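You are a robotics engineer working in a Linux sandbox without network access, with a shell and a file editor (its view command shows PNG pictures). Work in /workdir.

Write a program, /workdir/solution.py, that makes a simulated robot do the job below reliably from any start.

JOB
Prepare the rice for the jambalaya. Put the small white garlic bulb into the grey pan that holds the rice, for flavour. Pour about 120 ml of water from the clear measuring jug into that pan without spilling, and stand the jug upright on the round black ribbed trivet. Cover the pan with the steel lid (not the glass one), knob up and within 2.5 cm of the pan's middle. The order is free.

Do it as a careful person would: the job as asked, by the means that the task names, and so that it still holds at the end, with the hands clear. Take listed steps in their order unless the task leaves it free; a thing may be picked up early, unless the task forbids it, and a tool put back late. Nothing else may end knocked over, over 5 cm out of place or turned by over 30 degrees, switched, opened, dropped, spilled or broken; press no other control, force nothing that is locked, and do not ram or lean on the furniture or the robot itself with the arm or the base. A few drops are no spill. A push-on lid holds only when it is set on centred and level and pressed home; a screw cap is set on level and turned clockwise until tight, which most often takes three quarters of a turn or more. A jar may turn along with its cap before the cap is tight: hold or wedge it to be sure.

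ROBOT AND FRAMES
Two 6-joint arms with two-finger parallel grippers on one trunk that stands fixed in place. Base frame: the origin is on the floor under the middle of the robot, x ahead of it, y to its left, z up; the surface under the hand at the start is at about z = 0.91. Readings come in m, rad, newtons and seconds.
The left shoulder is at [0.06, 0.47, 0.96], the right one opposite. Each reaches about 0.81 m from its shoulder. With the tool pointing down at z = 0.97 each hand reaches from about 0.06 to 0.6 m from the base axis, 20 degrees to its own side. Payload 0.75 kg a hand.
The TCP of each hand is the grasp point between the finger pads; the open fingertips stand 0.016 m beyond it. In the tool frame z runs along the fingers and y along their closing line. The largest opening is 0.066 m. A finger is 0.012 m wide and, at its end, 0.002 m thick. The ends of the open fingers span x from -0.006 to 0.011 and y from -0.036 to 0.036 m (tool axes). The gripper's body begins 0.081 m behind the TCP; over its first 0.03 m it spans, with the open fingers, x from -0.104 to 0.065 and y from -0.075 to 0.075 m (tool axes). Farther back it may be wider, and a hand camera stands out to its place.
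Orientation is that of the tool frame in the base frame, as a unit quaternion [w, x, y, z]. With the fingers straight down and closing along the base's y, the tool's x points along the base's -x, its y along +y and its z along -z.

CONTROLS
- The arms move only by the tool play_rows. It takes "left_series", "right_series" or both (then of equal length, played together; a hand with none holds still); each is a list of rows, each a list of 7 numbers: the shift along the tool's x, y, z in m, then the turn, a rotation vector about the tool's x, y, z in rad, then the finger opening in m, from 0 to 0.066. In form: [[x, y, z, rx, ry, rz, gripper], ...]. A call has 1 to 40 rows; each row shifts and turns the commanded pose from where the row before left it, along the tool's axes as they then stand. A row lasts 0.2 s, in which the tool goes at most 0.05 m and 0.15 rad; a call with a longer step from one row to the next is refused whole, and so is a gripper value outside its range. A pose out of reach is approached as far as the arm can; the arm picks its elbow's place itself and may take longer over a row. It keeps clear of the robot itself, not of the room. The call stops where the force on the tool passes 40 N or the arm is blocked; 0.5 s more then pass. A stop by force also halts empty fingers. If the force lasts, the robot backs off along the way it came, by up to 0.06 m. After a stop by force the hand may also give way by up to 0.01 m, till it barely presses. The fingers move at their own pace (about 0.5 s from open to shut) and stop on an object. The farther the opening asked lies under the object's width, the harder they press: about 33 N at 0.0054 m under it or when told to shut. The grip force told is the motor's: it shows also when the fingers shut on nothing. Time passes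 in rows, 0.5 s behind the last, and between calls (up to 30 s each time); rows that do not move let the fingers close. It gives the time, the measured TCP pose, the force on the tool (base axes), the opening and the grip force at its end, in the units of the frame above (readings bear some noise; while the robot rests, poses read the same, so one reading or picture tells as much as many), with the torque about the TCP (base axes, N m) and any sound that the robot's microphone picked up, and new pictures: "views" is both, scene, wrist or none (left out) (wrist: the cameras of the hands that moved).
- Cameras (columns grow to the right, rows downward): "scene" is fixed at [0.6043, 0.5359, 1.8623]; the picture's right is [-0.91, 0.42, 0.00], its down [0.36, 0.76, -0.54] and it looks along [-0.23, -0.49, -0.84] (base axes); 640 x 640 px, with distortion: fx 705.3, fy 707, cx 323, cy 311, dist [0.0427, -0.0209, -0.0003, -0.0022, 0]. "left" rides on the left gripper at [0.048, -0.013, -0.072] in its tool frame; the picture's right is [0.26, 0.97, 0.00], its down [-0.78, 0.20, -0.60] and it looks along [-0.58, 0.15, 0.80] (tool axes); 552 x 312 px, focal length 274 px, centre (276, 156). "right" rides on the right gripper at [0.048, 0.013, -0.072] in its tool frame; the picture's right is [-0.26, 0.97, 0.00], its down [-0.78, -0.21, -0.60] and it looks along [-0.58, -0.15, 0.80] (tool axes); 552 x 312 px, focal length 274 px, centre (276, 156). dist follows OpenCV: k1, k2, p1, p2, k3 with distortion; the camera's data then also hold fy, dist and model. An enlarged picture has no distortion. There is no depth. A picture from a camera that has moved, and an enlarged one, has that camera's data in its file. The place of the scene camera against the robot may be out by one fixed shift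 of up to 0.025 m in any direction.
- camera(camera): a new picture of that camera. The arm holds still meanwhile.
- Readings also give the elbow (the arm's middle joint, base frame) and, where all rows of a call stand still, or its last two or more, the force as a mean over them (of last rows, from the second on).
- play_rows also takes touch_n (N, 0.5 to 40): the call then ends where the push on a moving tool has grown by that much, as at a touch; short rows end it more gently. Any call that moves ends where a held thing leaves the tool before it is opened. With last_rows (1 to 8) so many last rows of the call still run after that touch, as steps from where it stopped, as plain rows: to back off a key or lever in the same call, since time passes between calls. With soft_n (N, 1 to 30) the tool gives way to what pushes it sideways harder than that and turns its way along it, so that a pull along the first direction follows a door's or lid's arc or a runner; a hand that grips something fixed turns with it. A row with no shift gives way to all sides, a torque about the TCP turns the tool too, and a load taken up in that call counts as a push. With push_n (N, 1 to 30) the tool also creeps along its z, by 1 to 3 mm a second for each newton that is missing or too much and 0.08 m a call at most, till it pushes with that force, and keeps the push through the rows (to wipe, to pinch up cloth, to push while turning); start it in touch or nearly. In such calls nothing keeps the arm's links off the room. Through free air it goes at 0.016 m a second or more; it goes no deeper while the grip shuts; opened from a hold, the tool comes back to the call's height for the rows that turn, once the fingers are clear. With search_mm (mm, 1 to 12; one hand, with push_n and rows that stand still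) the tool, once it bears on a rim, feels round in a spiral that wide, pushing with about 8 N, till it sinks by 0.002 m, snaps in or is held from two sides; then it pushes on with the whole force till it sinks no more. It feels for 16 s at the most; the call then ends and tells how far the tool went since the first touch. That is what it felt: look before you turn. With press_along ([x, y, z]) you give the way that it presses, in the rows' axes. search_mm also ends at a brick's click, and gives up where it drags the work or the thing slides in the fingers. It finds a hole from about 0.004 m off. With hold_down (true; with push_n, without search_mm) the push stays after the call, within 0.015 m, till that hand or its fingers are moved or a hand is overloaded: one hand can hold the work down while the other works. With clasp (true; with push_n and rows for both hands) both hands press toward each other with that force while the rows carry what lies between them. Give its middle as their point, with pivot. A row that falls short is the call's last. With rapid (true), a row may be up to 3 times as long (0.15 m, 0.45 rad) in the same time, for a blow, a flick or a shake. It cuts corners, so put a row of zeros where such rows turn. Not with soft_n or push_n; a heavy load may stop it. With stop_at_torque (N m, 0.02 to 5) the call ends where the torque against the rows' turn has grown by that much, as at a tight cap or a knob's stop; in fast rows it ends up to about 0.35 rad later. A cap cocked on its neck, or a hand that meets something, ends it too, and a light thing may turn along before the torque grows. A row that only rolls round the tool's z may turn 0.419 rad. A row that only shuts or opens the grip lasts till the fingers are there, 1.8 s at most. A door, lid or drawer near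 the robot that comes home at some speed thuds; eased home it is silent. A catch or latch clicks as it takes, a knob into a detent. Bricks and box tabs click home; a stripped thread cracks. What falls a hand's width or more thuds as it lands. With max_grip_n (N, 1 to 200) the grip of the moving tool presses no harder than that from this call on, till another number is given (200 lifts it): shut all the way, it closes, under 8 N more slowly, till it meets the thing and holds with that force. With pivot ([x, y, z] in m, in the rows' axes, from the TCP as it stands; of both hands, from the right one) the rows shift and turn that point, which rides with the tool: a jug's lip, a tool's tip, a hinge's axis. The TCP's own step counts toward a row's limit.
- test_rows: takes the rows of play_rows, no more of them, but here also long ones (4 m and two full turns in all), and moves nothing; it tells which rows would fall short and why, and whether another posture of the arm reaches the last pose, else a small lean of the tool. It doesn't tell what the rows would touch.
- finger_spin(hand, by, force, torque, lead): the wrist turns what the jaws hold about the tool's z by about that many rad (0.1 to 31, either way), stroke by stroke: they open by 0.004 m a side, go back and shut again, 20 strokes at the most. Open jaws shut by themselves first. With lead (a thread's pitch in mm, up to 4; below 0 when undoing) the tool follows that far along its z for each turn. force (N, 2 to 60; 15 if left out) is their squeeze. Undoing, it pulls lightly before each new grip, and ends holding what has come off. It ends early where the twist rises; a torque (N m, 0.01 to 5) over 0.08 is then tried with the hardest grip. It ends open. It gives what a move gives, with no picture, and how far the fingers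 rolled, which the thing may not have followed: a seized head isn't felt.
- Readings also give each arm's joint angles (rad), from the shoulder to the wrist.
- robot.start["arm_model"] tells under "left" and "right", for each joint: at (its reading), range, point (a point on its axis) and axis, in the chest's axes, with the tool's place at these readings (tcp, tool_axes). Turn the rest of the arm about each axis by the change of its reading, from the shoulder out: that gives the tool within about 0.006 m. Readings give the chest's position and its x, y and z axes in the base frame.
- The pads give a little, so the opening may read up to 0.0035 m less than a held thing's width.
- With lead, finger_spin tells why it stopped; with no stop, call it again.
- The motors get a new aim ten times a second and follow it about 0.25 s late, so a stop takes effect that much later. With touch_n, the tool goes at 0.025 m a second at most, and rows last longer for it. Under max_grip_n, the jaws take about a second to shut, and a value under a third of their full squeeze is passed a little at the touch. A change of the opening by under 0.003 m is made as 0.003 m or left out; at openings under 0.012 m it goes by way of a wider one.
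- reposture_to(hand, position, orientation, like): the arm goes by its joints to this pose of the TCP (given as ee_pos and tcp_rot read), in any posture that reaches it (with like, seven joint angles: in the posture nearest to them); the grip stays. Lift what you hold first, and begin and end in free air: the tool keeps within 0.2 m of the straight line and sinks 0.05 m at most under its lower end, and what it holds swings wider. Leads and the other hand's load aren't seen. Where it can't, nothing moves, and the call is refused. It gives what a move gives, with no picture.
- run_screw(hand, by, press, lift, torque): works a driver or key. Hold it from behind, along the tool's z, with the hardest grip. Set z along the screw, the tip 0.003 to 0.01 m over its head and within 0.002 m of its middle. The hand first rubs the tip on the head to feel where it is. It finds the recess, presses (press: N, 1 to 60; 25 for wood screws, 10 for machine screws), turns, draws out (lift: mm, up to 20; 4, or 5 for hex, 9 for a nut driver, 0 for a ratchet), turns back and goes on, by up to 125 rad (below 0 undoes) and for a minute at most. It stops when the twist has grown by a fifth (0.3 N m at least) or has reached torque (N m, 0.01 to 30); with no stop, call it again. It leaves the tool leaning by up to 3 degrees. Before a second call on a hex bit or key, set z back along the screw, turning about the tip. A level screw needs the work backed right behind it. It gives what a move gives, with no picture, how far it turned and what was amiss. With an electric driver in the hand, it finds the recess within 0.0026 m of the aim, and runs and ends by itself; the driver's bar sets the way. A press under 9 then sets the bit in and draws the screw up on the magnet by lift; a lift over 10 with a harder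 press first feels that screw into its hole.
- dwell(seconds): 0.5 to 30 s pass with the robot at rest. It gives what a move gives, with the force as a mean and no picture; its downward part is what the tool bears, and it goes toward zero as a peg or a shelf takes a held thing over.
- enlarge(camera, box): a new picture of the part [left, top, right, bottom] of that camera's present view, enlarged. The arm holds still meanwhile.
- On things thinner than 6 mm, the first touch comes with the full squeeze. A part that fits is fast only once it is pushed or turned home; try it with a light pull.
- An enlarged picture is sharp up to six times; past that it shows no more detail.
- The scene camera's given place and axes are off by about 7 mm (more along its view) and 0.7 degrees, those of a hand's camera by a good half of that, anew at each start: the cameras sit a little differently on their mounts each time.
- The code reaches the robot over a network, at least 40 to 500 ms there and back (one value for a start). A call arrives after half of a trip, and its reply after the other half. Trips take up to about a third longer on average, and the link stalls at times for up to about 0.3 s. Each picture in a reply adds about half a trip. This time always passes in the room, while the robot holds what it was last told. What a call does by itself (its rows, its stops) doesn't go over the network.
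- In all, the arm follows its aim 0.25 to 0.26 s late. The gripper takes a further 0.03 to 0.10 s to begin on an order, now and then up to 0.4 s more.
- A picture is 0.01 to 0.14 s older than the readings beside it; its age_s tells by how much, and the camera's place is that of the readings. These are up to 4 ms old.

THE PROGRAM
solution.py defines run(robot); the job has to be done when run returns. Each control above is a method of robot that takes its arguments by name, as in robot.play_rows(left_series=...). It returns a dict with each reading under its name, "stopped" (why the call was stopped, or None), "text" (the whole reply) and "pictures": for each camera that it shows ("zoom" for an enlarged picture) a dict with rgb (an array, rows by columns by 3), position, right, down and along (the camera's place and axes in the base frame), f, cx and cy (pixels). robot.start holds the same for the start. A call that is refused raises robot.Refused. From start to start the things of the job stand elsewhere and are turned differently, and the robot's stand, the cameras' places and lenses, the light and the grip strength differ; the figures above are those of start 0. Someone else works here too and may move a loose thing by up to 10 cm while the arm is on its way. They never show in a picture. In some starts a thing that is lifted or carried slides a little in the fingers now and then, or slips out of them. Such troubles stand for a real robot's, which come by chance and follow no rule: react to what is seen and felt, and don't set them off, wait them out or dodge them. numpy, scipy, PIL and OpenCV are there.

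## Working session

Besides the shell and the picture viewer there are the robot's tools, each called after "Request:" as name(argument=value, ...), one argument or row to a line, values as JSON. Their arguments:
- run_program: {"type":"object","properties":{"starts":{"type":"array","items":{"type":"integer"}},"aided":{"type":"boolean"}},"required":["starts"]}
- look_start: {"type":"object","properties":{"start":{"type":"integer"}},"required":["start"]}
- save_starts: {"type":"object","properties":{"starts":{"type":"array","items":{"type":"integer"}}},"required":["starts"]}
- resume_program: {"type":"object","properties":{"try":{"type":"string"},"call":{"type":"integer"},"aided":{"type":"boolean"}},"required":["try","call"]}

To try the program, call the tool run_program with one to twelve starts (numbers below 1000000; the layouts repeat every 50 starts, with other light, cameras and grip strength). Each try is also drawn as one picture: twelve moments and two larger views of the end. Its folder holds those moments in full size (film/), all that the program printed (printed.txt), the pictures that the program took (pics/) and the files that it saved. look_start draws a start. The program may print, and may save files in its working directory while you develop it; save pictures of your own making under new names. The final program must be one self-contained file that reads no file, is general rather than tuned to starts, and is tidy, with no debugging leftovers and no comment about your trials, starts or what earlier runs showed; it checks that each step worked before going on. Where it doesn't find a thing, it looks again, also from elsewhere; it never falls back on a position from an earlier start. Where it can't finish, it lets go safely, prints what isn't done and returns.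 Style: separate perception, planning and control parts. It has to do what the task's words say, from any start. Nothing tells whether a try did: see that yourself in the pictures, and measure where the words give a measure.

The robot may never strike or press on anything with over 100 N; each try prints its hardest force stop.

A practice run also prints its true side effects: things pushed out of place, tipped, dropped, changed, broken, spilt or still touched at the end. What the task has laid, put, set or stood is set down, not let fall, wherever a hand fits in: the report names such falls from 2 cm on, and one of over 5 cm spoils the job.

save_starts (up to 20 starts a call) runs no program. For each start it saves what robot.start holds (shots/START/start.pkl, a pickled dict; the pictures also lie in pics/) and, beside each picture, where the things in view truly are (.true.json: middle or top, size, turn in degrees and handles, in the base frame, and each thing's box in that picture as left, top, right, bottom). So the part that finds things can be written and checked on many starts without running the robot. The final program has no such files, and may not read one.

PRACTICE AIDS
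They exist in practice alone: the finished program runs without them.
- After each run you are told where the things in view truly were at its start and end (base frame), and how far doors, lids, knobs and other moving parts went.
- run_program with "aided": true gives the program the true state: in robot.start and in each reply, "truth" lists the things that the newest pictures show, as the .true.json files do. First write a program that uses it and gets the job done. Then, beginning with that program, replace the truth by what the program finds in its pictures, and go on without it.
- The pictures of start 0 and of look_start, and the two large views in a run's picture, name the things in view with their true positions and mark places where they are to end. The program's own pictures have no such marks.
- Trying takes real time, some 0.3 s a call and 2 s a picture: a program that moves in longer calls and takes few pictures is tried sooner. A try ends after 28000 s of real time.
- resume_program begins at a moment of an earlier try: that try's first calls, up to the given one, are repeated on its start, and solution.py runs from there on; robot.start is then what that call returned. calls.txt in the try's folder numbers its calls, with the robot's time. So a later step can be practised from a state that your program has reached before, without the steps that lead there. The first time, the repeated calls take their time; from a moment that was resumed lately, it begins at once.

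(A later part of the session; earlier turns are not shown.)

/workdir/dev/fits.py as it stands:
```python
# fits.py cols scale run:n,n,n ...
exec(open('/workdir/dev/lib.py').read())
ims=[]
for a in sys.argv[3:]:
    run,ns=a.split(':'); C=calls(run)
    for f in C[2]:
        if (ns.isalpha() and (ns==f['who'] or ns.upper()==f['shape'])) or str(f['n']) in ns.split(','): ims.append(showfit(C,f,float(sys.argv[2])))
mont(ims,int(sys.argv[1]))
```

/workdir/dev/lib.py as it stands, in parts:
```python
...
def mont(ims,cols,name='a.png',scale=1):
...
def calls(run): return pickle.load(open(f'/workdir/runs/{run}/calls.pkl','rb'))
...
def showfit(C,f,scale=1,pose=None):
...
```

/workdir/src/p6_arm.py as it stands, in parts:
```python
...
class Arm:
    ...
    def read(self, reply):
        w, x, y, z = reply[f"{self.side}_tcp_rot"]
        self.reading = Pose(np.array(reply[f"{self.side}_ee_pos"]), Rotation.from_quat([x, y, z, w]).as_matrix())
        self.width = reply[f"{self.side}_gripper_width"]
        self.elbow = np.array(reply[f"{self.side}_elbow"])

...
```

Request:
run_program(
  starts=[0,7,15,27],
  aided=true,
)

```text
start 0: the program ran to its end; ended at 287 s after 140 calls; force stops 4, the hardest at 40 N; side effects: none; picture: runs/016_start0/film.png
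truly, at the start (base frame, m): garlic bulb middle [0.419, 0.234, 0.936], turned 19.0 degrees; rice pan middle [0.514, -0.023, 0.962], turned 19.0 degrees; measuring jug middle [0.374, -0.356, 0.982], turned -111.0 degrees; trivet top [0.573, -0.296, 0.928], turned -92.0 degrees; steel lid middle [0.601, 0.253, 0.937], turned -112.0 degrees; rice pan rim top [0.514, -0.023, 1.014], turned 19.0 degrees; lid middle [0.44, -0.58, 1.004], turned 90.0 degrees; lid middle [0.41, -0.65, 1.004], turned 90.0 degrees; oregano jar middle [0.44, -0.58, 0.96], turned 90.0 degrees; paprika jar middle [0.41, -0.65, 0.96], turned 90.0 degrees; salt shaker middle [0.43, -0.72, 0.954], turned 90.0 degrees; pepper mill middle [0.38, -0.8, 1.0], turned 90.0 degrees; trivet middle [0.573, -0.296, 0.919], turned -92.0 degrees; onion middle [0.4, 0.84, 0.949], turned 90.0 degrees
truly, at the end (base frame, m): garlic bulb middle [0.522, -0.052, 0.942], turned 158.0 degrees; rice pan middle [0.514, -0.023, 0.962], turned 18.0 degrees; measuring jug middle [0.568, -0.28, 1.0], turned -121.0 degrees; steel lid middle [0.601, 0.253, 0.937], turned -112.0 degrees; rice pan rim top [0.514, -0.023, 1.014], turned 18.0 degrees; lid middle [0.41, -0.65, 1.004], turned 90.0 degrees; lid middle [0.44, -0.58, 1.004], turned 90.0 degrees; paprika jar middle [0.41, -0.65, 0.96], turned 90.0 degrees; oregano jar middle [0.44, -0.58, 0.96], turned 90.0 degrees; pepper mill middle [0.38, -0.8, 1.0], turned 90.0 degrees; salt shaker middle [0.43, -0.72, 0.954], turned 90.0 degrees; lid middle [0.4, -0.9, 1.087], turned 90.0 degrees; hot sauce bottle middle [0.4, -0.9, 1.001], turned 90.0 degrees
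truly, parts that move: heat dial turns from 0 (shut) to 180 (open) degrees: 0 at the start, 0 to 0 on the way, 0 at the end
Trying again, because the jug is not where it was.
Water in the pan: 0 ml
Trying again, because the jug is not where it was set down.
Stopping, because the jug is nowhere to be seen. Not done: stand the jug on the trivet, cover the pan.

start 7: the program ran to its end; ended at 229 s after 137 calls; force stops 1, the hardest at 40 N; side effects: rice lid was dropped, not set down; picture: runs/016_start7/film.png
truly, at the start (base frame, m): garlic bulb middle [0.492, 0.266, 0.936], turned 78.0 degrees; rice pan middle [0.418, 0.061, 0.962], turned -1.0 degrees; measuring jug middle [0.366, -0.268, 0.982], turned -82.0 degrees; trivet top [0.569, -0.189, 0.928], turned 179.0 degrees; steel lid middle [0.715, 0.285, 0.937], turned 112.0 degrees; rice pan rim top [0.418, 0.061, 1.014], turned -1.0 degrees; lid middle [0.41, -0.55, 1.004], turned 90.0 degrees; lid middle [0.44, -0.48, 1.004], turned 90.0 degrees; paprika jar middle [0.41, -0.55, 0.96], turned 90.0 degrees; oregano jar middle [0.44, -0.48, 0.96], turned 90.0 degrees; salt shaker middle [0.43, -0.62, 0.954], turned 90.0 degrees; pepper mill middle [0.38, -0.7, 1.0], turned 90.0 degrees; hot sauce bottle middle [0.4, -0.8, 1.001], turned 90.0 degrees; glass lid middle [0.665, -0.57, 0.949], turned 115.0 degrees
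truly, at the end (base frame, m): garlic bulb middle [0.417, 0.058, 0.943], turned 62.0 degrees; rice pan middle [0.417, 0.061, 0.962], turned -1.0 degrees; measuring jug middle [0.588, -0.185, 1.0], turned -94.0 degrees; steel lid middle [0.552, 0.189, 0.937], turned 95.0 degrees; rice pan rim top [0.417, 0.061, 1.014], turned -1.0 degrees; lid middle [0.41, -0.55, 1.004], turned 90.0 degrees; pepper mill middle [0.38, -0.7, 1.0], turned 90.0 degrees; lid middle [0.4, -0.8, 1.087], turned 90.0 degrees; paprika jar middle [0.41, -0.55, 0.96], turned 90.0 degrees; lid middle [0.44, -0.48, 1.004], turned 90.0 degrees; salt shaker middle [0.43, -0.62, 0.954], turned 90.0 degrees; oregano jar middle [0.44, -0.48, 0.96], turned 90.0 degrees; hot sauce bottle middle [0.4, -0.8, 1.001], turned 90.0 degrees
truly, parts that move: heat dial turns from 0 (shut) to 180 (open) degrees: 0 at the start, 0 to 0 on the way, 0 at the end; kitchen timer's dial turns from 0 (shut) to 355 (open) degrees: 0 at the start, 0 to 0 on the way, 0 at the end
Water in the pan: 0 ml
Trying again, because the steel lid slipped out of the fingers.
Stopping, because the steel lid slipped out of the fingers. Not done: cover the pan.

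start 15: the program ran to its end; ended at 205 s after 110 calls; force stops 0; side effects: none; picture: runs/016_start15/film.png
truly, at the start (base frame, m): garlic bulb middle [0.532, 0.237, 0.936], turned -34.0 degrees; rice pan middle [0.424, 0.011, 0.962], turned -164.0 degrees; measuring jug middle [0.441, -0.242, 0.982], turned 107.0 degrees; trivet top [0.64, -0.24, 0.928], turned 90.0 degrees; steel lid middle [0.738, 0.159, 0.937], turned 106.0 degrees; rice pan rim top [0.424, 0.011, 1.014], turned -164.0 degrees; lid middle [0.49, -0.53, 1.004], turned 90.0 degrees; lid middle [0.46, -0.6, 1.004], turned 90.0 degrees; oregano jar middle [0.49, -0.53, 0.96], turned 90.0 degrees; paprika jar middle [0.46, -0.6, 0.96], turned 90.0 degrees; salt shaker middle [0.48, -0.67, 0.954], turned 90.0 degrees; pepper mill middle [0.43, -0.75, 1.0], turned 90.0 degrees; hot sauce bottle middle [0.45, -0.85, 1.001], turned 90.0 degrees
truly, at the end (base frame, m): rice pan middle [0.424, 0.011, 0.962], turned -164.0 degrees; measuring jug middle [0.641, -0.225, 1.0], turned 97.0 degrees; steel lid middle [0.422, 0.013, 1.039], turned 70.0 degrees; rice pan rim top [0.424, 0.011, 1.014], turned -164.0 degrees; lid middle [0.46, -0.6, 1.004], turned 90.0 degrees; lid middle [0.49, -0.53, 1.004], turned 90.0 degrees; paprika jar middle [0.46, -0.6, 0.96], turned 90.0 degrees; pepper mill middle [0.43, -0.75, 1.0], turned 90.0 degrees; oregano jar middle [0.49, -0.53, 0.96], turned 90.0 degrees; salt shaker middle [0.48, -0.67, 0.954], turned 90.0 degrees; lid middle [0.45, -0.85, 1.087], turned 90.0 degrees; onion middle [0.45, 0.89, 0.949], turned 90.0 degrees
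truly, parts that move: heat dial turns from 0 (shut) to 180 (open) degrees: 0 at the start, 0 to 0 on the way, 0 at the end; kitchen timer's dial turns from 0 (shut) to 355 (open) degrees: 0 at the start, 0 to 0 on the way, 0 at the end
Water in the pan: 0 ml
Done.

start 27: the program ran to its end; ended at 269 s after 136 calls; force stops 1, the hardest at 40 N; side effects: water jug tipped; rice pan was pushed out of place; picture: runs/016_start27/film.png
truly, at the start (base frame, m): garlic bulb middle [0.473, 0.257, 0.936], turned 131.0 degrees; rice pan middle [0.599, 0.013, 0.962], turned -170.0 degrees; measuring jug middle [0.496, -0.243, 0.982], turned 71.0 degrees; trivet top [0.69, -0.24, 0.928], turned 90.0 degrees; steel lid middle [0.66, 0.27, 0.937], turned 76.0 degrees; rice pan rim top [0.599, 0.013, 1.014], turned -170.0 degrees; lid middle [0.51, -0.6, 1.004], turned 90.0 degrees; lid middle [0.54, -0.53, 1.004], turned 90.0 degrees; paprika jar middle [0.51, -0.6, 0.96], turned 90.0 degrees; oregano jar middle [0.54, -0.53, 0.96], turned 90.0 degrees; salt shaker middle [0.53, -0.67, 0.954], turned 90.0 degrees; pepper mill middle [0.48, -0.75, 1.0], turned 90.0 degrees
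truly, at the end (base frame, m): garlic bulb middle [0.596, 0.041, 0.942], turned -85.0 degrees; rice pan middle [0.57, 0.08, 0.962], turned -178.0 degrees; measuring jug middle [0.606, -0.066, 1.005], turned 107.0 degrees; trivet top [0.69, -0.24, 0.928], turned 90.0 degrees; steel lid middle [0.66, 0.27, 0.937], turned 76.0 degrees; rice pan rim top [0.57, 0.08, 1.014], turned -178.0 degrees; lid middle [0.51, -0.6, 1.004], turned 90.0 degrees; lid middle [0.54, -0.53, 1.004], turned 90.0 degrees; paprika jar middle [0.51, -0.6, 0.96], turned 90.0 degrees; oregano jar middle [0.54, -0.53, 0.96], turned 90.0 degrees; pepper mill middle [0.48, -0.75, 1.0], turned 90.0 degrees; salt shaker middle [0.53, -0.67, 0.954], turned 90.0 degrees
truly, parts that move: heat dial turns from 0 (shut) to 180 (open) degrees: 0 at the start, 0 to 0 on the way, 0 at the end
Water in the pan: 0 ml
Trying again, because the right arm did not get through: stopped in row 6 (right hand): the force on the tool passed its limit at 40 N (the readings are from after the stop); the commanded pose is now the measured one.
Stopping, because the jug is nowhere to be seen. Not done: stand the jug on the trivet, cover the pan.
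```

```bash
cd /workdir; cut -c1-170 runs/016_start27/log.txt | tail -n +28
```

```text
[37 61s] settle left left [0, 1, 1] 0.4deg q2 [-39, -3] offset [1, -45, 2] twist [-0.2  0.2 -7.6]
[38 61s] drift pan sup 0.95/0.83 shift [0, 0, 0] turn [-0. -0.  0.] tilt 0.0 true [1, -41, 0] t0
[41 67s] lower left [0, 2, -8] truth [0.609, 0.004, 0.981]
[42 67s] drift pan sup 0.94/0.72 shift [0, 0, 0] turn [-0.  -0.1  0. ] tilt 0.1 true [1, -41, 0] t0
[44 70s] release width 0.066 tool [ 0.6159 -0.0402  0.9816]
[47 81s] register sup 0.81/0.55 tcp [-9, 2, 2] turn [-1.3  0.1 -4. ]
[48 81s] garlic shows True
[50 86s] confirm jug sup 0.95/1.00 shift [-3, -1, -3] turn [-0.2 -0.   0. ] tilt 0.2 true [-3, -46, -3] t0 y-0
[52 91s] register sup 0.75/0.56 tcp [-2, -1, -1] turn [ 0.1  1.5 -2.1]
[52 91s] plan the jug 2.78 [ 0.5294 -0.2119  1.0082] heading -30 lean 83
[53 98s] settle right left [0, 1, 0] 0.4deg q2 [-24, 7] offset [-1, -46, 1] twist [-0.5  1.3  2.2]
[54 98s] register sup 0.74/0.54 tcp [4, 0, 0] turn [-1.3 -1.  -0.7]
[55 98s] drift jug sup 0.94/1.00 shift [-3, -1, -3] turn [-0.2 -0.  -0. ] tilt 0.2 true [-3, -46, -3] t0 y-0
[58 104s] settle right left [0, -1, 2] 0.7deg q2 [-38, -1] offset [3, -45, 0] twist [ 0.5 -0.2  2.1]
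[59 104s] drift jug sup 0.94/1.00 shift [-3, -1, -3] turn [-0.2 -0.  -0.1] tilt 0.2 true [-3, -46, -3] t0 y-0
[60 106s] settle right left [0, 0, 0] 0.3deg q2 [-38, 0] offset [3, -45, 0] twist [ 0.5 -0.2  2.1]
[61 109s] settle right left [0, 0, -1] 0.3deg q2 [-38, 0] offset [3, -45, 0] twist [ 0.5 -0.2  2.1]
[62 109s] drift jug sup 0.93/0.89 shift [-3, -1, -3] turn [-0.2 -0.  -0.1] tilt 0.2 true [-3, -45, -3] t0 y-1
[62 109s] settle right left [0, 0, -1] 0.3deg q2 [-38, 0] offset [3, -45, 0] twist [ 0.5 -0.2  2.1]
[63 110s] grip jug width 0.007 truth [0.496, -0.242, 0.983]
[65 113s] confirm pan sup 0.95/1.00 shift [0, 0, 0] turn [-0. -0. -0.] tilt 0.0 true [1, -41, 0] t0
[65 113s] plan the side of the pan 2.05 [0.3358 0.0961 1.1033] heading 55 lean 84
[66 120s] settle right left [0, 0, -1] 1.8deg q2 [-53, -14] offset [3, -45, -11] twist [ 0.5 -0.2  2.1]
[67 120s] measure_load jug sup 0.95/0.57 shift [-14, -16, 11] turn [ -3.6  -1.6 -12.2] tilt 2.2 true [-4, -45, -1] t2 y-0
[71 129s] play_rows ['right hand out of reach, approached as far as the arm can: row 5 (row 5: joint 4 at its end (1 is at the shoulder); short by 0.018 m and 0.035 rad)'
[71 129s] settle right left [21, -1, 36] 10.7deg q2 [-68, -10] offset [0, -43, -6] twist [ 0.5 -0.2  2.1]
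[72 129s] measure_load jug sup 0.97/0.71 shift [-1, 4, 3] turn [0.8 0.1 1.4] tilt 10.0 true [-9, -53, 7] t10 y1
[73 130s] play_rows ["right hand out of reach, approached as far as the arm can: row 1 (row 1: the arm can't take that pose from this posture; short by 0.01 m and 0.017 r
[74 131s] play_rows ["right hand out of reach, approached as far as the arm can: row 1 (row 1: the arm can't take that pose from this posture; short by 0.01 m and 0.017 r
[76 136s] settle right left [-17, 12, -35] 15.6deg q2 [-68, 12] offset [-2, -41, -3] twist [ 0.5 -0.2  2.1]
[77 136s] measure_load jug sup 0.93/0.56 shift [0, -2, -2] turn [-0.  -0.2  0.3] tilt 9.7 true [4, -34, 8] t9 y1
[77 136s] water 330.2 standout 0.18
[77 136s] PRINT Water in the pan: 0 ml
[78 136s] confirm trivet sup 0.70/1.00 shift [1, 0, 2] turn [-0.1 -0.   0. ] tilt 0.1 true [3, -41, 2] t0
[78 136s] plan the place for the jug 0.41 [ 0.6683 -0.1888  1.0668] heading 17 lean 85
[82 151s] settle right left [17, -20, -6] 6.7deg q2 [-35, 7] offset [-3, -44, -5] twist [ 0.5 -0.2  2.1]
[83 151s] measure_load jug sup 0.84/0.80 shift [3, 0, 1] turn [-0.2  0.6 -1. ] tilt 5.9 true [5, -40, 3] t6 y0
[87 161s] settle right left [18, -13, 2] 6.0deg q2 [-31, 7] offset [2, -44, -4] twist [ 0.5 -0.2  2.1]
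[88 161s] measure_load jug sup 0.85/0.79 shift [0, 0, 0] turn [ 0.1  0.  -0. ] tilt 6.0 true [6, -40, 4] t6 y1
[92 170s] settle right left [18, -13, 2] 5.8deg q2 [-31, 5] offset [2, -44, -4] twist [ 0.5 -0.2  2.1]
[93 170s] measure_load jug sup 0.85/0.79 shift [0, 0, 0] turn [ 0.  -0.1 -0.1] tilt 5.9 true [5, -40, 4] t6 y1
[94 170s] drift trivet sup 0.50/1.00 shift [1, 0, 1] turn [-0.1  0.   0. ] tilt 0.1 true [3, -41, 1] t0
[97 177s] lower left [55, -73, -46] truth [0.64, -0.126, 1.017]
[98 177s] drift trivet sup 0.55/1.00 shift [1, 0, 1] turn [-0.1  0.1 -0. ] tilt 0.1 true [3, -41, 1] t0
[100 179s] release width 0.0308 tool [ 0.6138 -0.1176  1.0786]
[101 181s] play_rows ['right hand out of reach, approached as far as the arm can: row 4 (row 4: joint 6 at its end (1 is at the shoulder); short by 0.009 m and 0.035 rad)
[102 183s] play_rows ['stopped in row 6 (right hand): the force on the tool passed its limit at 40 N (the readings are from after the stop); the commanded pose is now the
[102 183s] PRINT Trying again, because the right arm did not get through: stopped in row 6 (right hand): the force on the tool passed its limit at 40 N (the readings are 
[103 183s] confirm jug sup 0.27/1.00 REJECTED shift [5, 12, -7] turn [ -0.3  -0.7 -46.7] tilt 0.8 true [88, -191, 33] t38 y-46
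[105 189s] confirm jug sup 0.30/1.00 REJECTED shift [-19, 18, -14] turn [  -0.9   -0.4 -152. ] tilt 0.7 true [63, -186, 26] t38 y-151
[107 189s] confirm jug sup 0.28/0.96 REJECTED shift [2, -3, -1] turn [  1.7  -1.9 105.5] tilt 2.2 true [-342, 520, 21] t38 y-1
[108 189s] confirm jug sup 0.28/1.00 REJECTED shift [18, -6, 10] turn [ 0.2 -0.2 19.9] tilt 0.3 true [236, -222, 32] t38 y-87
[109 189s] confirm jug sup 0.16/1.00 REJECTED shift [2, -4, -4] turn [  -0.3    0.6 -134.4] tilt 0.5 true [-299, -341, 18] t38 y119
[111 189s] confirm jug sup 0.30/0.98 REJECTED shift [18, 16, -14] turn [-0.2 -0.  10.1] tilt 0.2 true [253, -157, 8] t38 y-97
[136 269s] PRINT Stopping, because the jug is nowhere to be seen. Not done: stand the jug on the trivet, cover the pan.
```

View /workdir/runs/016_start27/film.png

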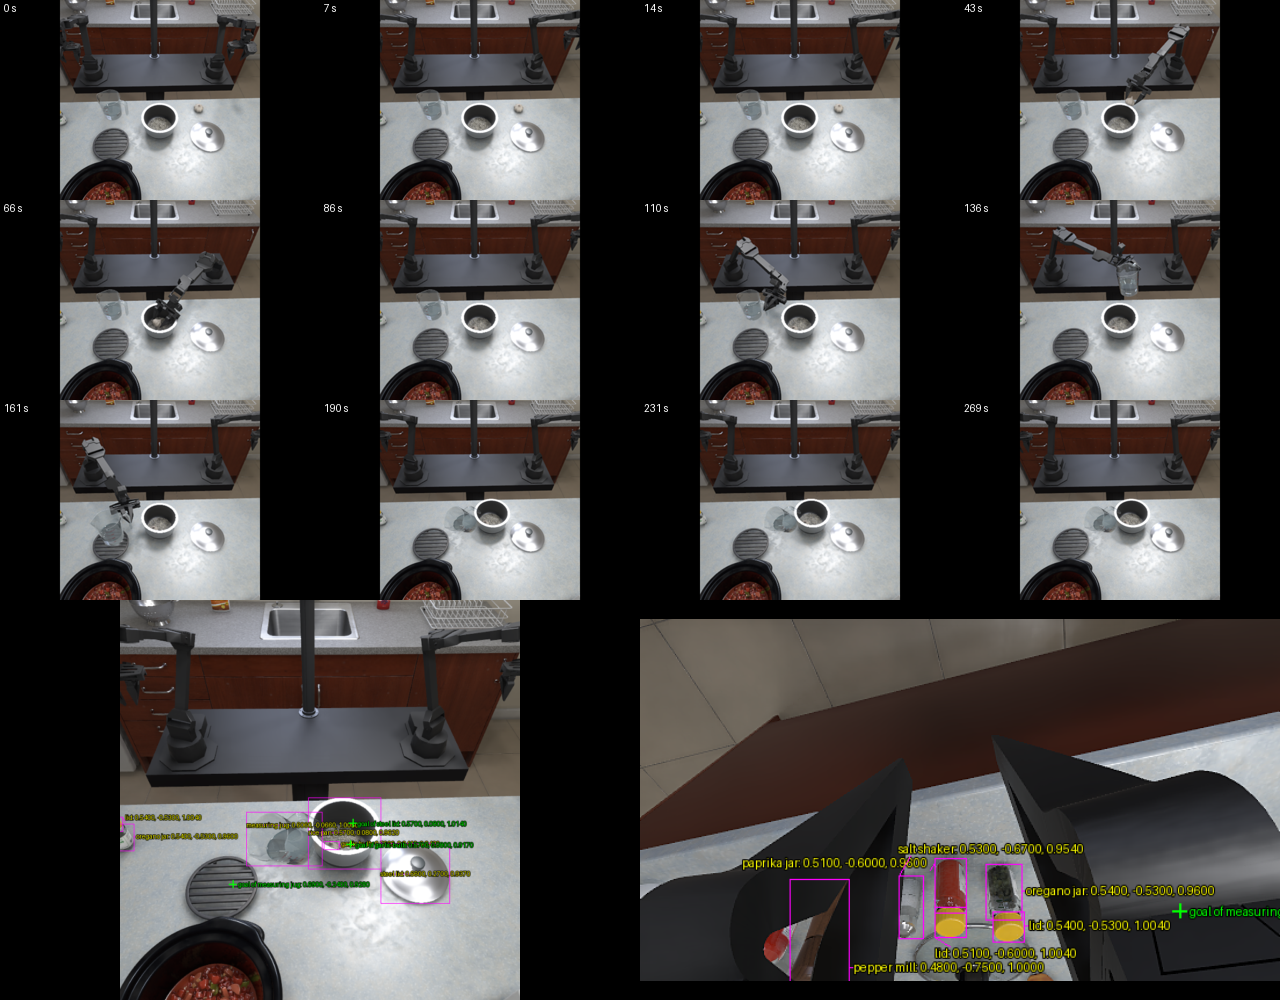

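```bash
cd /workdir; cut -c1-150 runs/016_start0/log.txt | tail -n +22 | grep -v "settle.*left \[-\?[0-2], -\?[0-2], -\?[0-2]\]"; echo; cut -c1-150 runs/016_start7/log.txt | tail -n +32| grep -v "settle.*left \[-\?[0-2], -\?[0-2], -\?[0-2]\]"
```

```text
[29 50s] register sup 0.73/0.49 tcp [-3, -2, 5] turn [-1.4 -4.  -0.7]
[30 50s] home_in pan sup 0.68/0.49 shift [1, -3, -4] turn [-0. -0. -0.] tilt 0.0 
[30 50s] plan the pan 5.66 [ 0.5023 -0.0189  0.9642] heading 115 lean 36
[32 55s] drift pan sup 0.87/0.58 shift [0, 0, 0] turn [-0.  0.  0.] tilt 0.1 true [-14, 9, 0] t0
[34 58s] drift pan sup 0.87/0.61 shift [0, 0, 0] turn [-0.  0.  0.] tilt 0.0 true [-14, 9, 0] t0
[37 65s] lower left [-1, 3, -11] truth [0.516, -0.028, 0.968]
[38 65s] drift pan sup 0.87/0.66 shift [1, -1, -1] turn [ 0.  0. -0.] tilt 0.1 true [-14, 8, -1] t0
[40 68s] release width 0.0659 tool [ 0.5078 -0.024   0.9667]
[41 70s] play_rows ['stopped in row 6 (left hand): the force on the tool passed its limit at 40 N (the readings are from after the stop); the commande
[42 72s] play_rows ['stopped in row 4 (left hand): the force on the tool passed its limit at 40 N (the readings are from after the stop); the commande
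[43 73s] play_rows ['stopped in row 4 (left hand): the force on the tool passed its limit at 40 N (the readings are from after the stop); the commande
[44 74s] play_rows ['stopped in row 4 (left hand): the force on the tool passed its limit at 40 N (the readings are from after the stop); the commande
[47 84s] register sup 0.84/0.57 tcp [-6, 0, 3] turn [-3.2 -4.3  0.5]
[48 84s] garlic shows True
[50 91s] confirm jug sup 0.75/1.00 shift [-5, -18, -17] turn [-1.3 -0.7 -0.2] tilt 1.5 true [-16, -13, -17] t0 y-0
[52 95s] register sup 0.48/0.53 tcp [-2, -7, 1] turn [-5.4 -0.9  0.1]
[52 95s] plan the jug 2.78 [ 0.338  -0.4336  1.0052] heading -15 lean 57
[54 100s] register sup 0.47/0.49 tcp [-3, 2, 1] turn [ 0.8 -2.3 -0.1]
[55 100s] drift jug sup 0.87/1.00 shift [-2, 1, -4] turn [-0.4 -0.1  0.2] tilt 0.4 true [-13, 3, -4] t0 y-0
[56 103s] settle right left [0, -1, -3] 0.9deg q2 [-34, 30] offset [-22, 0, 10] twist [ 4.2 -1.   0. ]
[57 103s] drift jug sup 0.57/0.95 shift [-1, -1, 0] turn [-0.1 -0.1  1. ] tilt 0.1 true [-13, 1, 0] t0 y1
[60 108s] drift jug sup 0.31/0.76 REJECTED shift [4, 1, -3] turn [-0.  -0.1  0.2] tilt 0.1 true [-21, -1, -3] t0 y-9
[62 113s] PRINT Trying again, because the jug is not where it was.
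[63 113s] confirm jug sup 0.80/1.00 shift [12, 5, -5] turn [-0.4 -0.   9. ] tilt 0.4 true [-14, 2, -5] t0 y-0
[65 117s] register sup 0.59/0.53 tcp [5, -6, -5] turn [-6.3 -1.5  1.5]
[65 117s] plan the jug 3.00 [ 0.366  -0.4278  1.0052] heading -6 lean 57
[67 121s] register sup 0.53/0.55 tcp [2, 1, -5] turn [-0.6 -2.4  2.9]
[68 121s] drift jug sup 0.77/1.00 shift [-1, -3, -4] turn [-0.4 -0.1  0. ] tilt 0.4 true [-14, 3, -4] t0 y-0
[70 125s] drift jug sup 0.81/0.95 shift [-1, -3, -4] turn [-0.4 -0.1  0. ] tilt 0.4 true [-14, 3, -4] t0 y-0
[73 130s] drift jug sup 0.70/0.75 shift [4, 0, -4] turn [-0.1 -0.7  0.5] tilt 0.7 true [-13, 3, -4] t0 y-5
[74 132s] grip jug width 0.0099 truth [0.397, -0.34, 0.983]
[76 135s] confirm pan sup 0.88/1.00 shift [0, 0, 0] turn [ 0.   0.1 -0. ] tilt 0.1 true [-14, 9, 0] t0
[76 135s] plan the side of the pan 1.38 [ 0.6522 -0.2637  1.1005] heading 36 lean 58
[80 147s] settle right left [1, -1, -3] 0.4deg q2 [-58, -12] offset [-10, 0, -12] twist [ 5.1 -1.4 -4.9]
[81 147s] measure_load jug sup 0.72/0.87 shift [-6, 19, -2] turn [-2.8  4.6  7.1] tilt 5.0 true [-19, 2, 9] t6 y1
[83 151s] measure_load jug sup 0.78/0.67 shift [-3, 1, 2] turn [-0.2 -0.3  1.5] tilt 0.5 true [-13, 5, 4] t2 y1
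[83 151s] water 366.6 standout 0.40
[83 151s] PRINT Water in the pan: 0 ml
[84 151s] confirm trivet sup 0.45/1.00 REJECTED shift [1, 10, 11] turn [-0.2  0.3 -0. ] tilt 0.4 true [-11, 17, 11] t0
[86 158s] confirm trivet sup 0.71/1.00 shift [0, 4, 4] turn [-0.4 -0.1 -0. ] tilt 0.4 true [-12, 10, 4] t0
[86 158s] plan the place for the jug 0.28 [ 0.5186 -0.376   1.064 ] heading -32 lean 63
[88 162s] measure_load jug sup 0.90/0.84 shift [8, -18, 15] turn [-2.7 -5.3  3.7] tilt 6.2 true [-5, 0, 3] t6 y1
[91 168s] measure_load jug sup 0.81/0.78 shift [-2, -17, -13] turn [-0.6 -0.2  0.4] tilt 0.7 true [-14, -11, -16] t1 y1
[93 170s] measure_load jug sup 0.80/0.79 shift [0, 0, 0] turn [-0.1 -0.1 -0.3] tilt 0.3 true [-13, -10, -14] t1 y1
[94 170s] drift trivet sup 0.50/1.00 shift [0, 3, 3] turn [-0.2 -0.  -0. ] tilt 0.2 true [-12, 10, 3] t0
[100 184s] lower left [-1, -1, 15] truth [0.568, -0.284, 1.003]
[101 184s] drift trivet sup 0.62/1.00 shift [0, 2, 3] turn [-0.3 -0.1  0. ] tilt 0.3 true [-12, 9, 3] t0
[103 187s] release width 0.0307 tool [ 0.5059 -0.3664  1.015 ]
[106 195s] confirm jug sup 0.44/1.00 REJECTED shift [3, 14, -3] turn [ 0.5 -0.3 -2.7] tilt 0.5 true [-11, -6, -3] t0 y-2
[106 195s] PRINT Trying again, because the jug is not where it was set down.
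[107 195s] confirm jug sup 0.50/1.00 REJECTED shift [3, 11, -6] turn [ 0.5 -0.3 -2.8] tilt 0.6 true [-11, -8, -6] t0 y-2
[108 195s] confirm jug sup 0.49/1.00 REJECTED shift [3, 11, -6] turn [ 0.4 -0.3 -2.7] tilt 0.5 true [-11, -8, -6] t0 y-2
[110 195s] confirm jug sup 0.33/0.62 REJECTED shift [3, -9, -13] turn [  -0.2   -0.5 -101. ] tilt 0.5 true [203, 69, -31] t0 y20
[111 195s] confirm jug sup 0.27/0.67 REJECTED shift [4, 1, -1] turn [   0.1    0.7 -103.4] tilt 0.6 true [106, -332, -19] t0 y18
[112 195s] confirm jug sup 0.26/0.67 REJECTED shift [-11, -7, 11] turn [   0.5   -0.8 -103. ] tilt 0.8 true [107, -320, -7] t0 y18
[115 195s] confirm jug sup 0.30/1.00 REJECTED shift [10, 11, 12] turn [-0.7  0.1 99. ] tilt 0.6 true [-119, -325, -6] t0 y-140
[121 195s] confirm jug sup 0.36/0.56 REJECTED shift [17, -14, -6] turn [  -0.5   -0.5 -110.5] tilt 0.6 true [217, 64, -24] t0 y11
[140 287s] PRINT Stopping, because the jug is nowhere to be seen. Not done: stand the jug on the trivet, cover the pan.

[43 58s] release width 0.0659 tool [0.4442 0.0711 0.9496]
[46 65s] register sup 0.81/0.49 tcp [-17, -4, -4] turn [-4.3 -6.7 -2.5]
[47 65s] garlic shows True
[49 70s] confirm jug sup 0.95/1.00 shift [-4, -2, -4] turn [-0.2 -0.  -0. ] tilt 0.2 true [4, 11, -4] t0 y-0
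[51 75s] register sup 0.60/0.67 tcp [-14, -3, -4] turn [-1.   1.9 -0.4]
[51 75s] plan the jug 1.96 [ 0.392  -0.3359  1.0052] heading 14 lean 57
[54 80s] register sup 0.54/0.33 tcp [2, 0, -3] turn [-0.8 -0.1 -0.4]
[55 80s] drift jug sup 0.95/1.00 shift [-4, -2, -5] turn [-0.2 -0.1  0. ] tilt 0.2 true [4, 11, -5] t0 y-0
[57 83s] drift jug sup 0.95/0.91 shift [-4, -2, -4] turn [-0.2  0.  -0. ] tilt 0.2 true [5, 11, -4] t0 y-1
[62 90s] drift jug sup 0.91/0.78 shift [-4, -2, -4] turn [-0.2  0.1  0.5] tilt 0.2 true [5, 11, -4] t0 y0
[63 92s] grip jug width 0.0076 truth [0.372, -0.274, 0.983]
[65 94s] confirm pan sup 0.96/1.00 shift [-1, 0, 0] turn [ 0. -0. -0.] tilt 0.0 true [16, 13, 0] t0
[65 94s] plan the side of the pan 0.62 [ 0.6343 -0.1386  1.0995] heading 48 lean 58
[67 102s] settle right left [1, -1, -6] 2.4deg q2 [-53, -3] offset [8, 11, -14] twist [0.6 2.2 0.3]
[68 102s] measure_load jug sup 0.86/0.82 shift [-14, -17, 2] turn [-1.9  5.2  7.9] tilt 4.1 true [-5, 1, -7] t3 y1
[71 107s] measure_load jug sup 0.87/0.81 shift [-2, -1, -3] turn [ 0.4  0.3 -1.2] tilt 0.3 true [-4, 5, -12] t1 y0
[74 111s] measure_load jug sup 0.87/0.81 shift [-1, 0, 0] turn [0.1 0.1 0.1] tilt 0.2 true [-5, 5, -13] t1 y0
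[74 111s] water 357.9 standout 0.31
[74 111s] PRINT Water in the pan: 0 ml
[75 111s] confirm trivet sup 0.50/0.94 REJECTED shift [3, 3, 5] turn [ 0.2  0.  -0. ] tilt 0.2 true [15, 13, 5] t0
[76 113s] play_rows ['stopped in row 7 (right hand): the force on the tool passed its limit at 40 N (the readings are from after the stop); the comman
[78 118s] confirm trivet sup 0.67/1.00 shift [1, 1, 2] turn [-0.   0.2 -0. ] tilt 0.2 true [13, 11, 2] t0
[78 118s] plan the place for the jug 0.07 [ 0.5779 -0.2758  1.063 ] heading -7 lean 62
[80 124s] settle right left [-1, 1, -6] 0.7deg q2 [-45, -1] offset [1, 3, -21] twist [0.6 2.2 0.3]
[81 124s] measure_load jug sup 0.67/0.66 shift [-11, -22, -21] turn [-2.3 -1.7 -0.3] tilt 2.5 true [-16, -12, -31] t2 y2
[84 129s] measure_load jug sup 0.67/0.71 shift [-2, 0, -7] turn [ 1.4 -0.9  0.4] tilt 1.5 true [-17, -10, -39] t1 y2
[86 131s] measure_load jug sup 0.71/0.66 shift [12, 8, 16] turn [-0.6  0.9 -2.1] tilt 1.3 true [-9, -3, -21] t2 y-0
[87 131s] drift trivet sup 0.47/1.00 shift [1, 0, 1] turn [-0.1  0.1  0. ] tilt 0.1 true [12, 11, 1] t0
[94 145s] lower left [1, -4, 28] truth [0.587, -0.186, 1.001]
[95 145s] drift trivet sup 0.60/1.00 shift [1, 0, 1] turn [-0.1  0.1  0. ] tilt 0.2 true [12, 11, 1] t0
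[97 147s] release width 0.0313 tool [ 0.5893 -0.2479  1.026 ]
[100 155s] confirm jug sup 0.76/1.00 shift [6, 8, -17] turn [-0.6  0.7  2.1] tilt 0.9 true [-3, 0, -17] t0 y0
[101 155s] confirm steel lid sup 0.90/1.00 shift [-1, 0, -1] turn [ 0.   0.3 -0. ] tilt 0.3 true [19, 9, -1] t0
[103 160s] register sup 0.88/1.00 tcp [1, -2, -1] turn [-4.7  0.1  2.2]
[103 160s] plan the steel lid 0.96 [0.7369 0.2931 0.9613] heading -16 lean 50
[106 169s] register sup 0.81/0.60 tcp [1, 8, 2] turn [-1.5  0.3  2.6]
[107 169s] home_in steel lid sup 0.80/0.60 shift [1, 0, 0] turn [ 0.1 -0.   0. ] tilt 0.1 
[110 174s] home_in steel lid sup 0.77/0.64 shift [-1, 1, 0] turn [ 0.1  0.  -0. ] tilt 0.1 
[113 178s] home_in steel lid sup 0.66/0.62 shift [2, 1, 0] turn [ 0.1 -0.   0. ] tilt 0.1 
[114 180s] grip steel lid width 0.0353 truth [0.715, 0.286, 0.937]
[115 182s] play_rows ['stopped in row 8 (left hand): the held thing left the tool; the commanded pose is now the measured one']
[115 182s] PRINT Trying again, because the steel lid slipped out of the fingers.
[118 188s] confirm steel lid sup 0.90/1.00 shift [0, 0, -1] turn [-0.   0.3 -0. ] tilt 0.3 true [20, 9, -1] t0
[120 194s] register sup 0.87/1.00 tcp [2, 1, -1] turn [-4.1  0.1  0.3]
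[120 194s] plan the steel lid 0.95 [0.7353 0.2949 0.9613] heading -16 lean 50
[122 204s] settle left left [1, 4, 1] 0.5deg q2 [-8, 20] offset [22, 15, 4] twist [ 3.9 -1.  -0.8]
[123 204s] register sup 0.83/0.62 tcp [-1, 4, 2] turn [-3.3  0.6  4.8]
[124 204s] home_in steel lid sup 0.82/0.62 shift [0, 0, 0] turn [ 0. -0.  0.] tilt 0.0 
[128 210s] settle left left [1, 0, -4] 0.3deg q2 [-24, 16] offset [21, 19, 6] twist [ 2.5 -1.2 -6.4]
[129 210s] home_in steel lid sup 0.78/0.64 shift [-1, 0, -1] turn [ 0.   0.1 -0. ] tilt 0.1 
[132 215s] home_in steel lid sup 0.66/0.62 shift [0, 0, 1] turn [ 0. -0.  0.] tilt 0.0 
[133 216s] grip steel lid width 0.0356 truth [0.714, 0.286, 0.937]
[135 219s] confirm pan sup 0.96/1.00 shift [0, 0, 0] turn [ 0. -0. -0.] tilt 0.0 true [16, 13, 0] t0
[135 219s] plan the place for the steel lid 0.25 [0.4332 0.0725 1.0956] heading -52 lean 50
[136 224s] play_rows ['stopped in row 18 (left hand): the held thing left the tool; the commanded pose is now the measured one']
[136 224s] PRINT Stopping, because the steel lid slipped out of the fingers. Not done: cover the pan.
```

```bash
cd /workdir; python3 dev/fits.py 3 1 016_start0:29,47,52,54,65,67 016_start7:register
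```

```text
(no output)
```

View /workdir/pics/a.png

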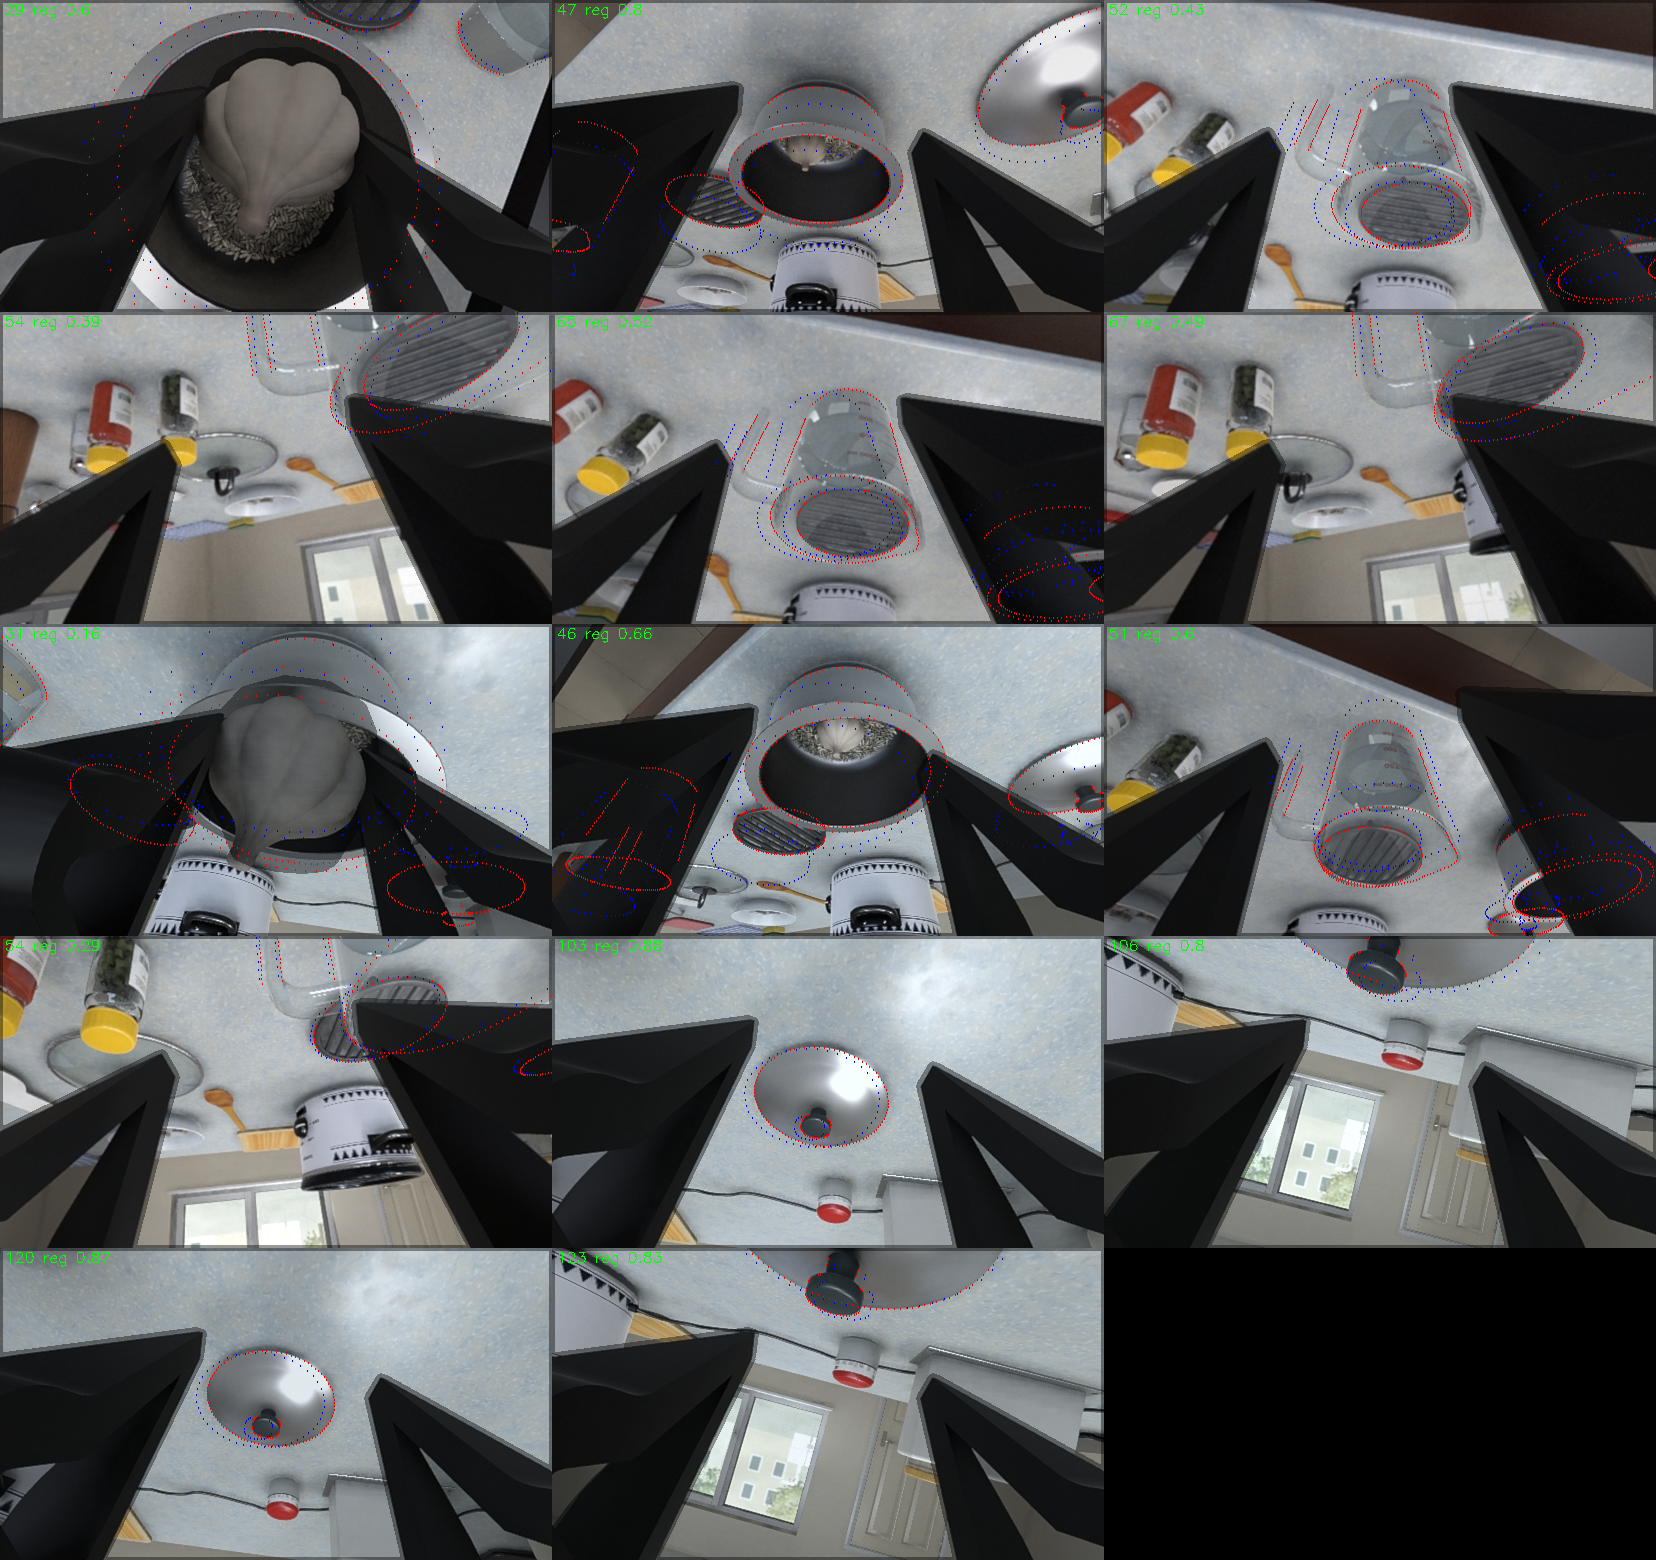

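```bash
cd /workdir; cat > dev/t.py <<'EOF'
exec(open('/workdir/dev/lib.py').read())
ims=[]
for run,ns in [('016_start0',[50,91,106]),('016_start7',[71,81,100])]:
    C=calls(run)
    for f in C[2]:
        if f['n'] in ns and f['shape']=='JUG': ims.append(showfit(C,f,1)[60:600,50:590])
mont(ims,3)
EOF
python3 dev/t.py
```

```text
(no output)
```

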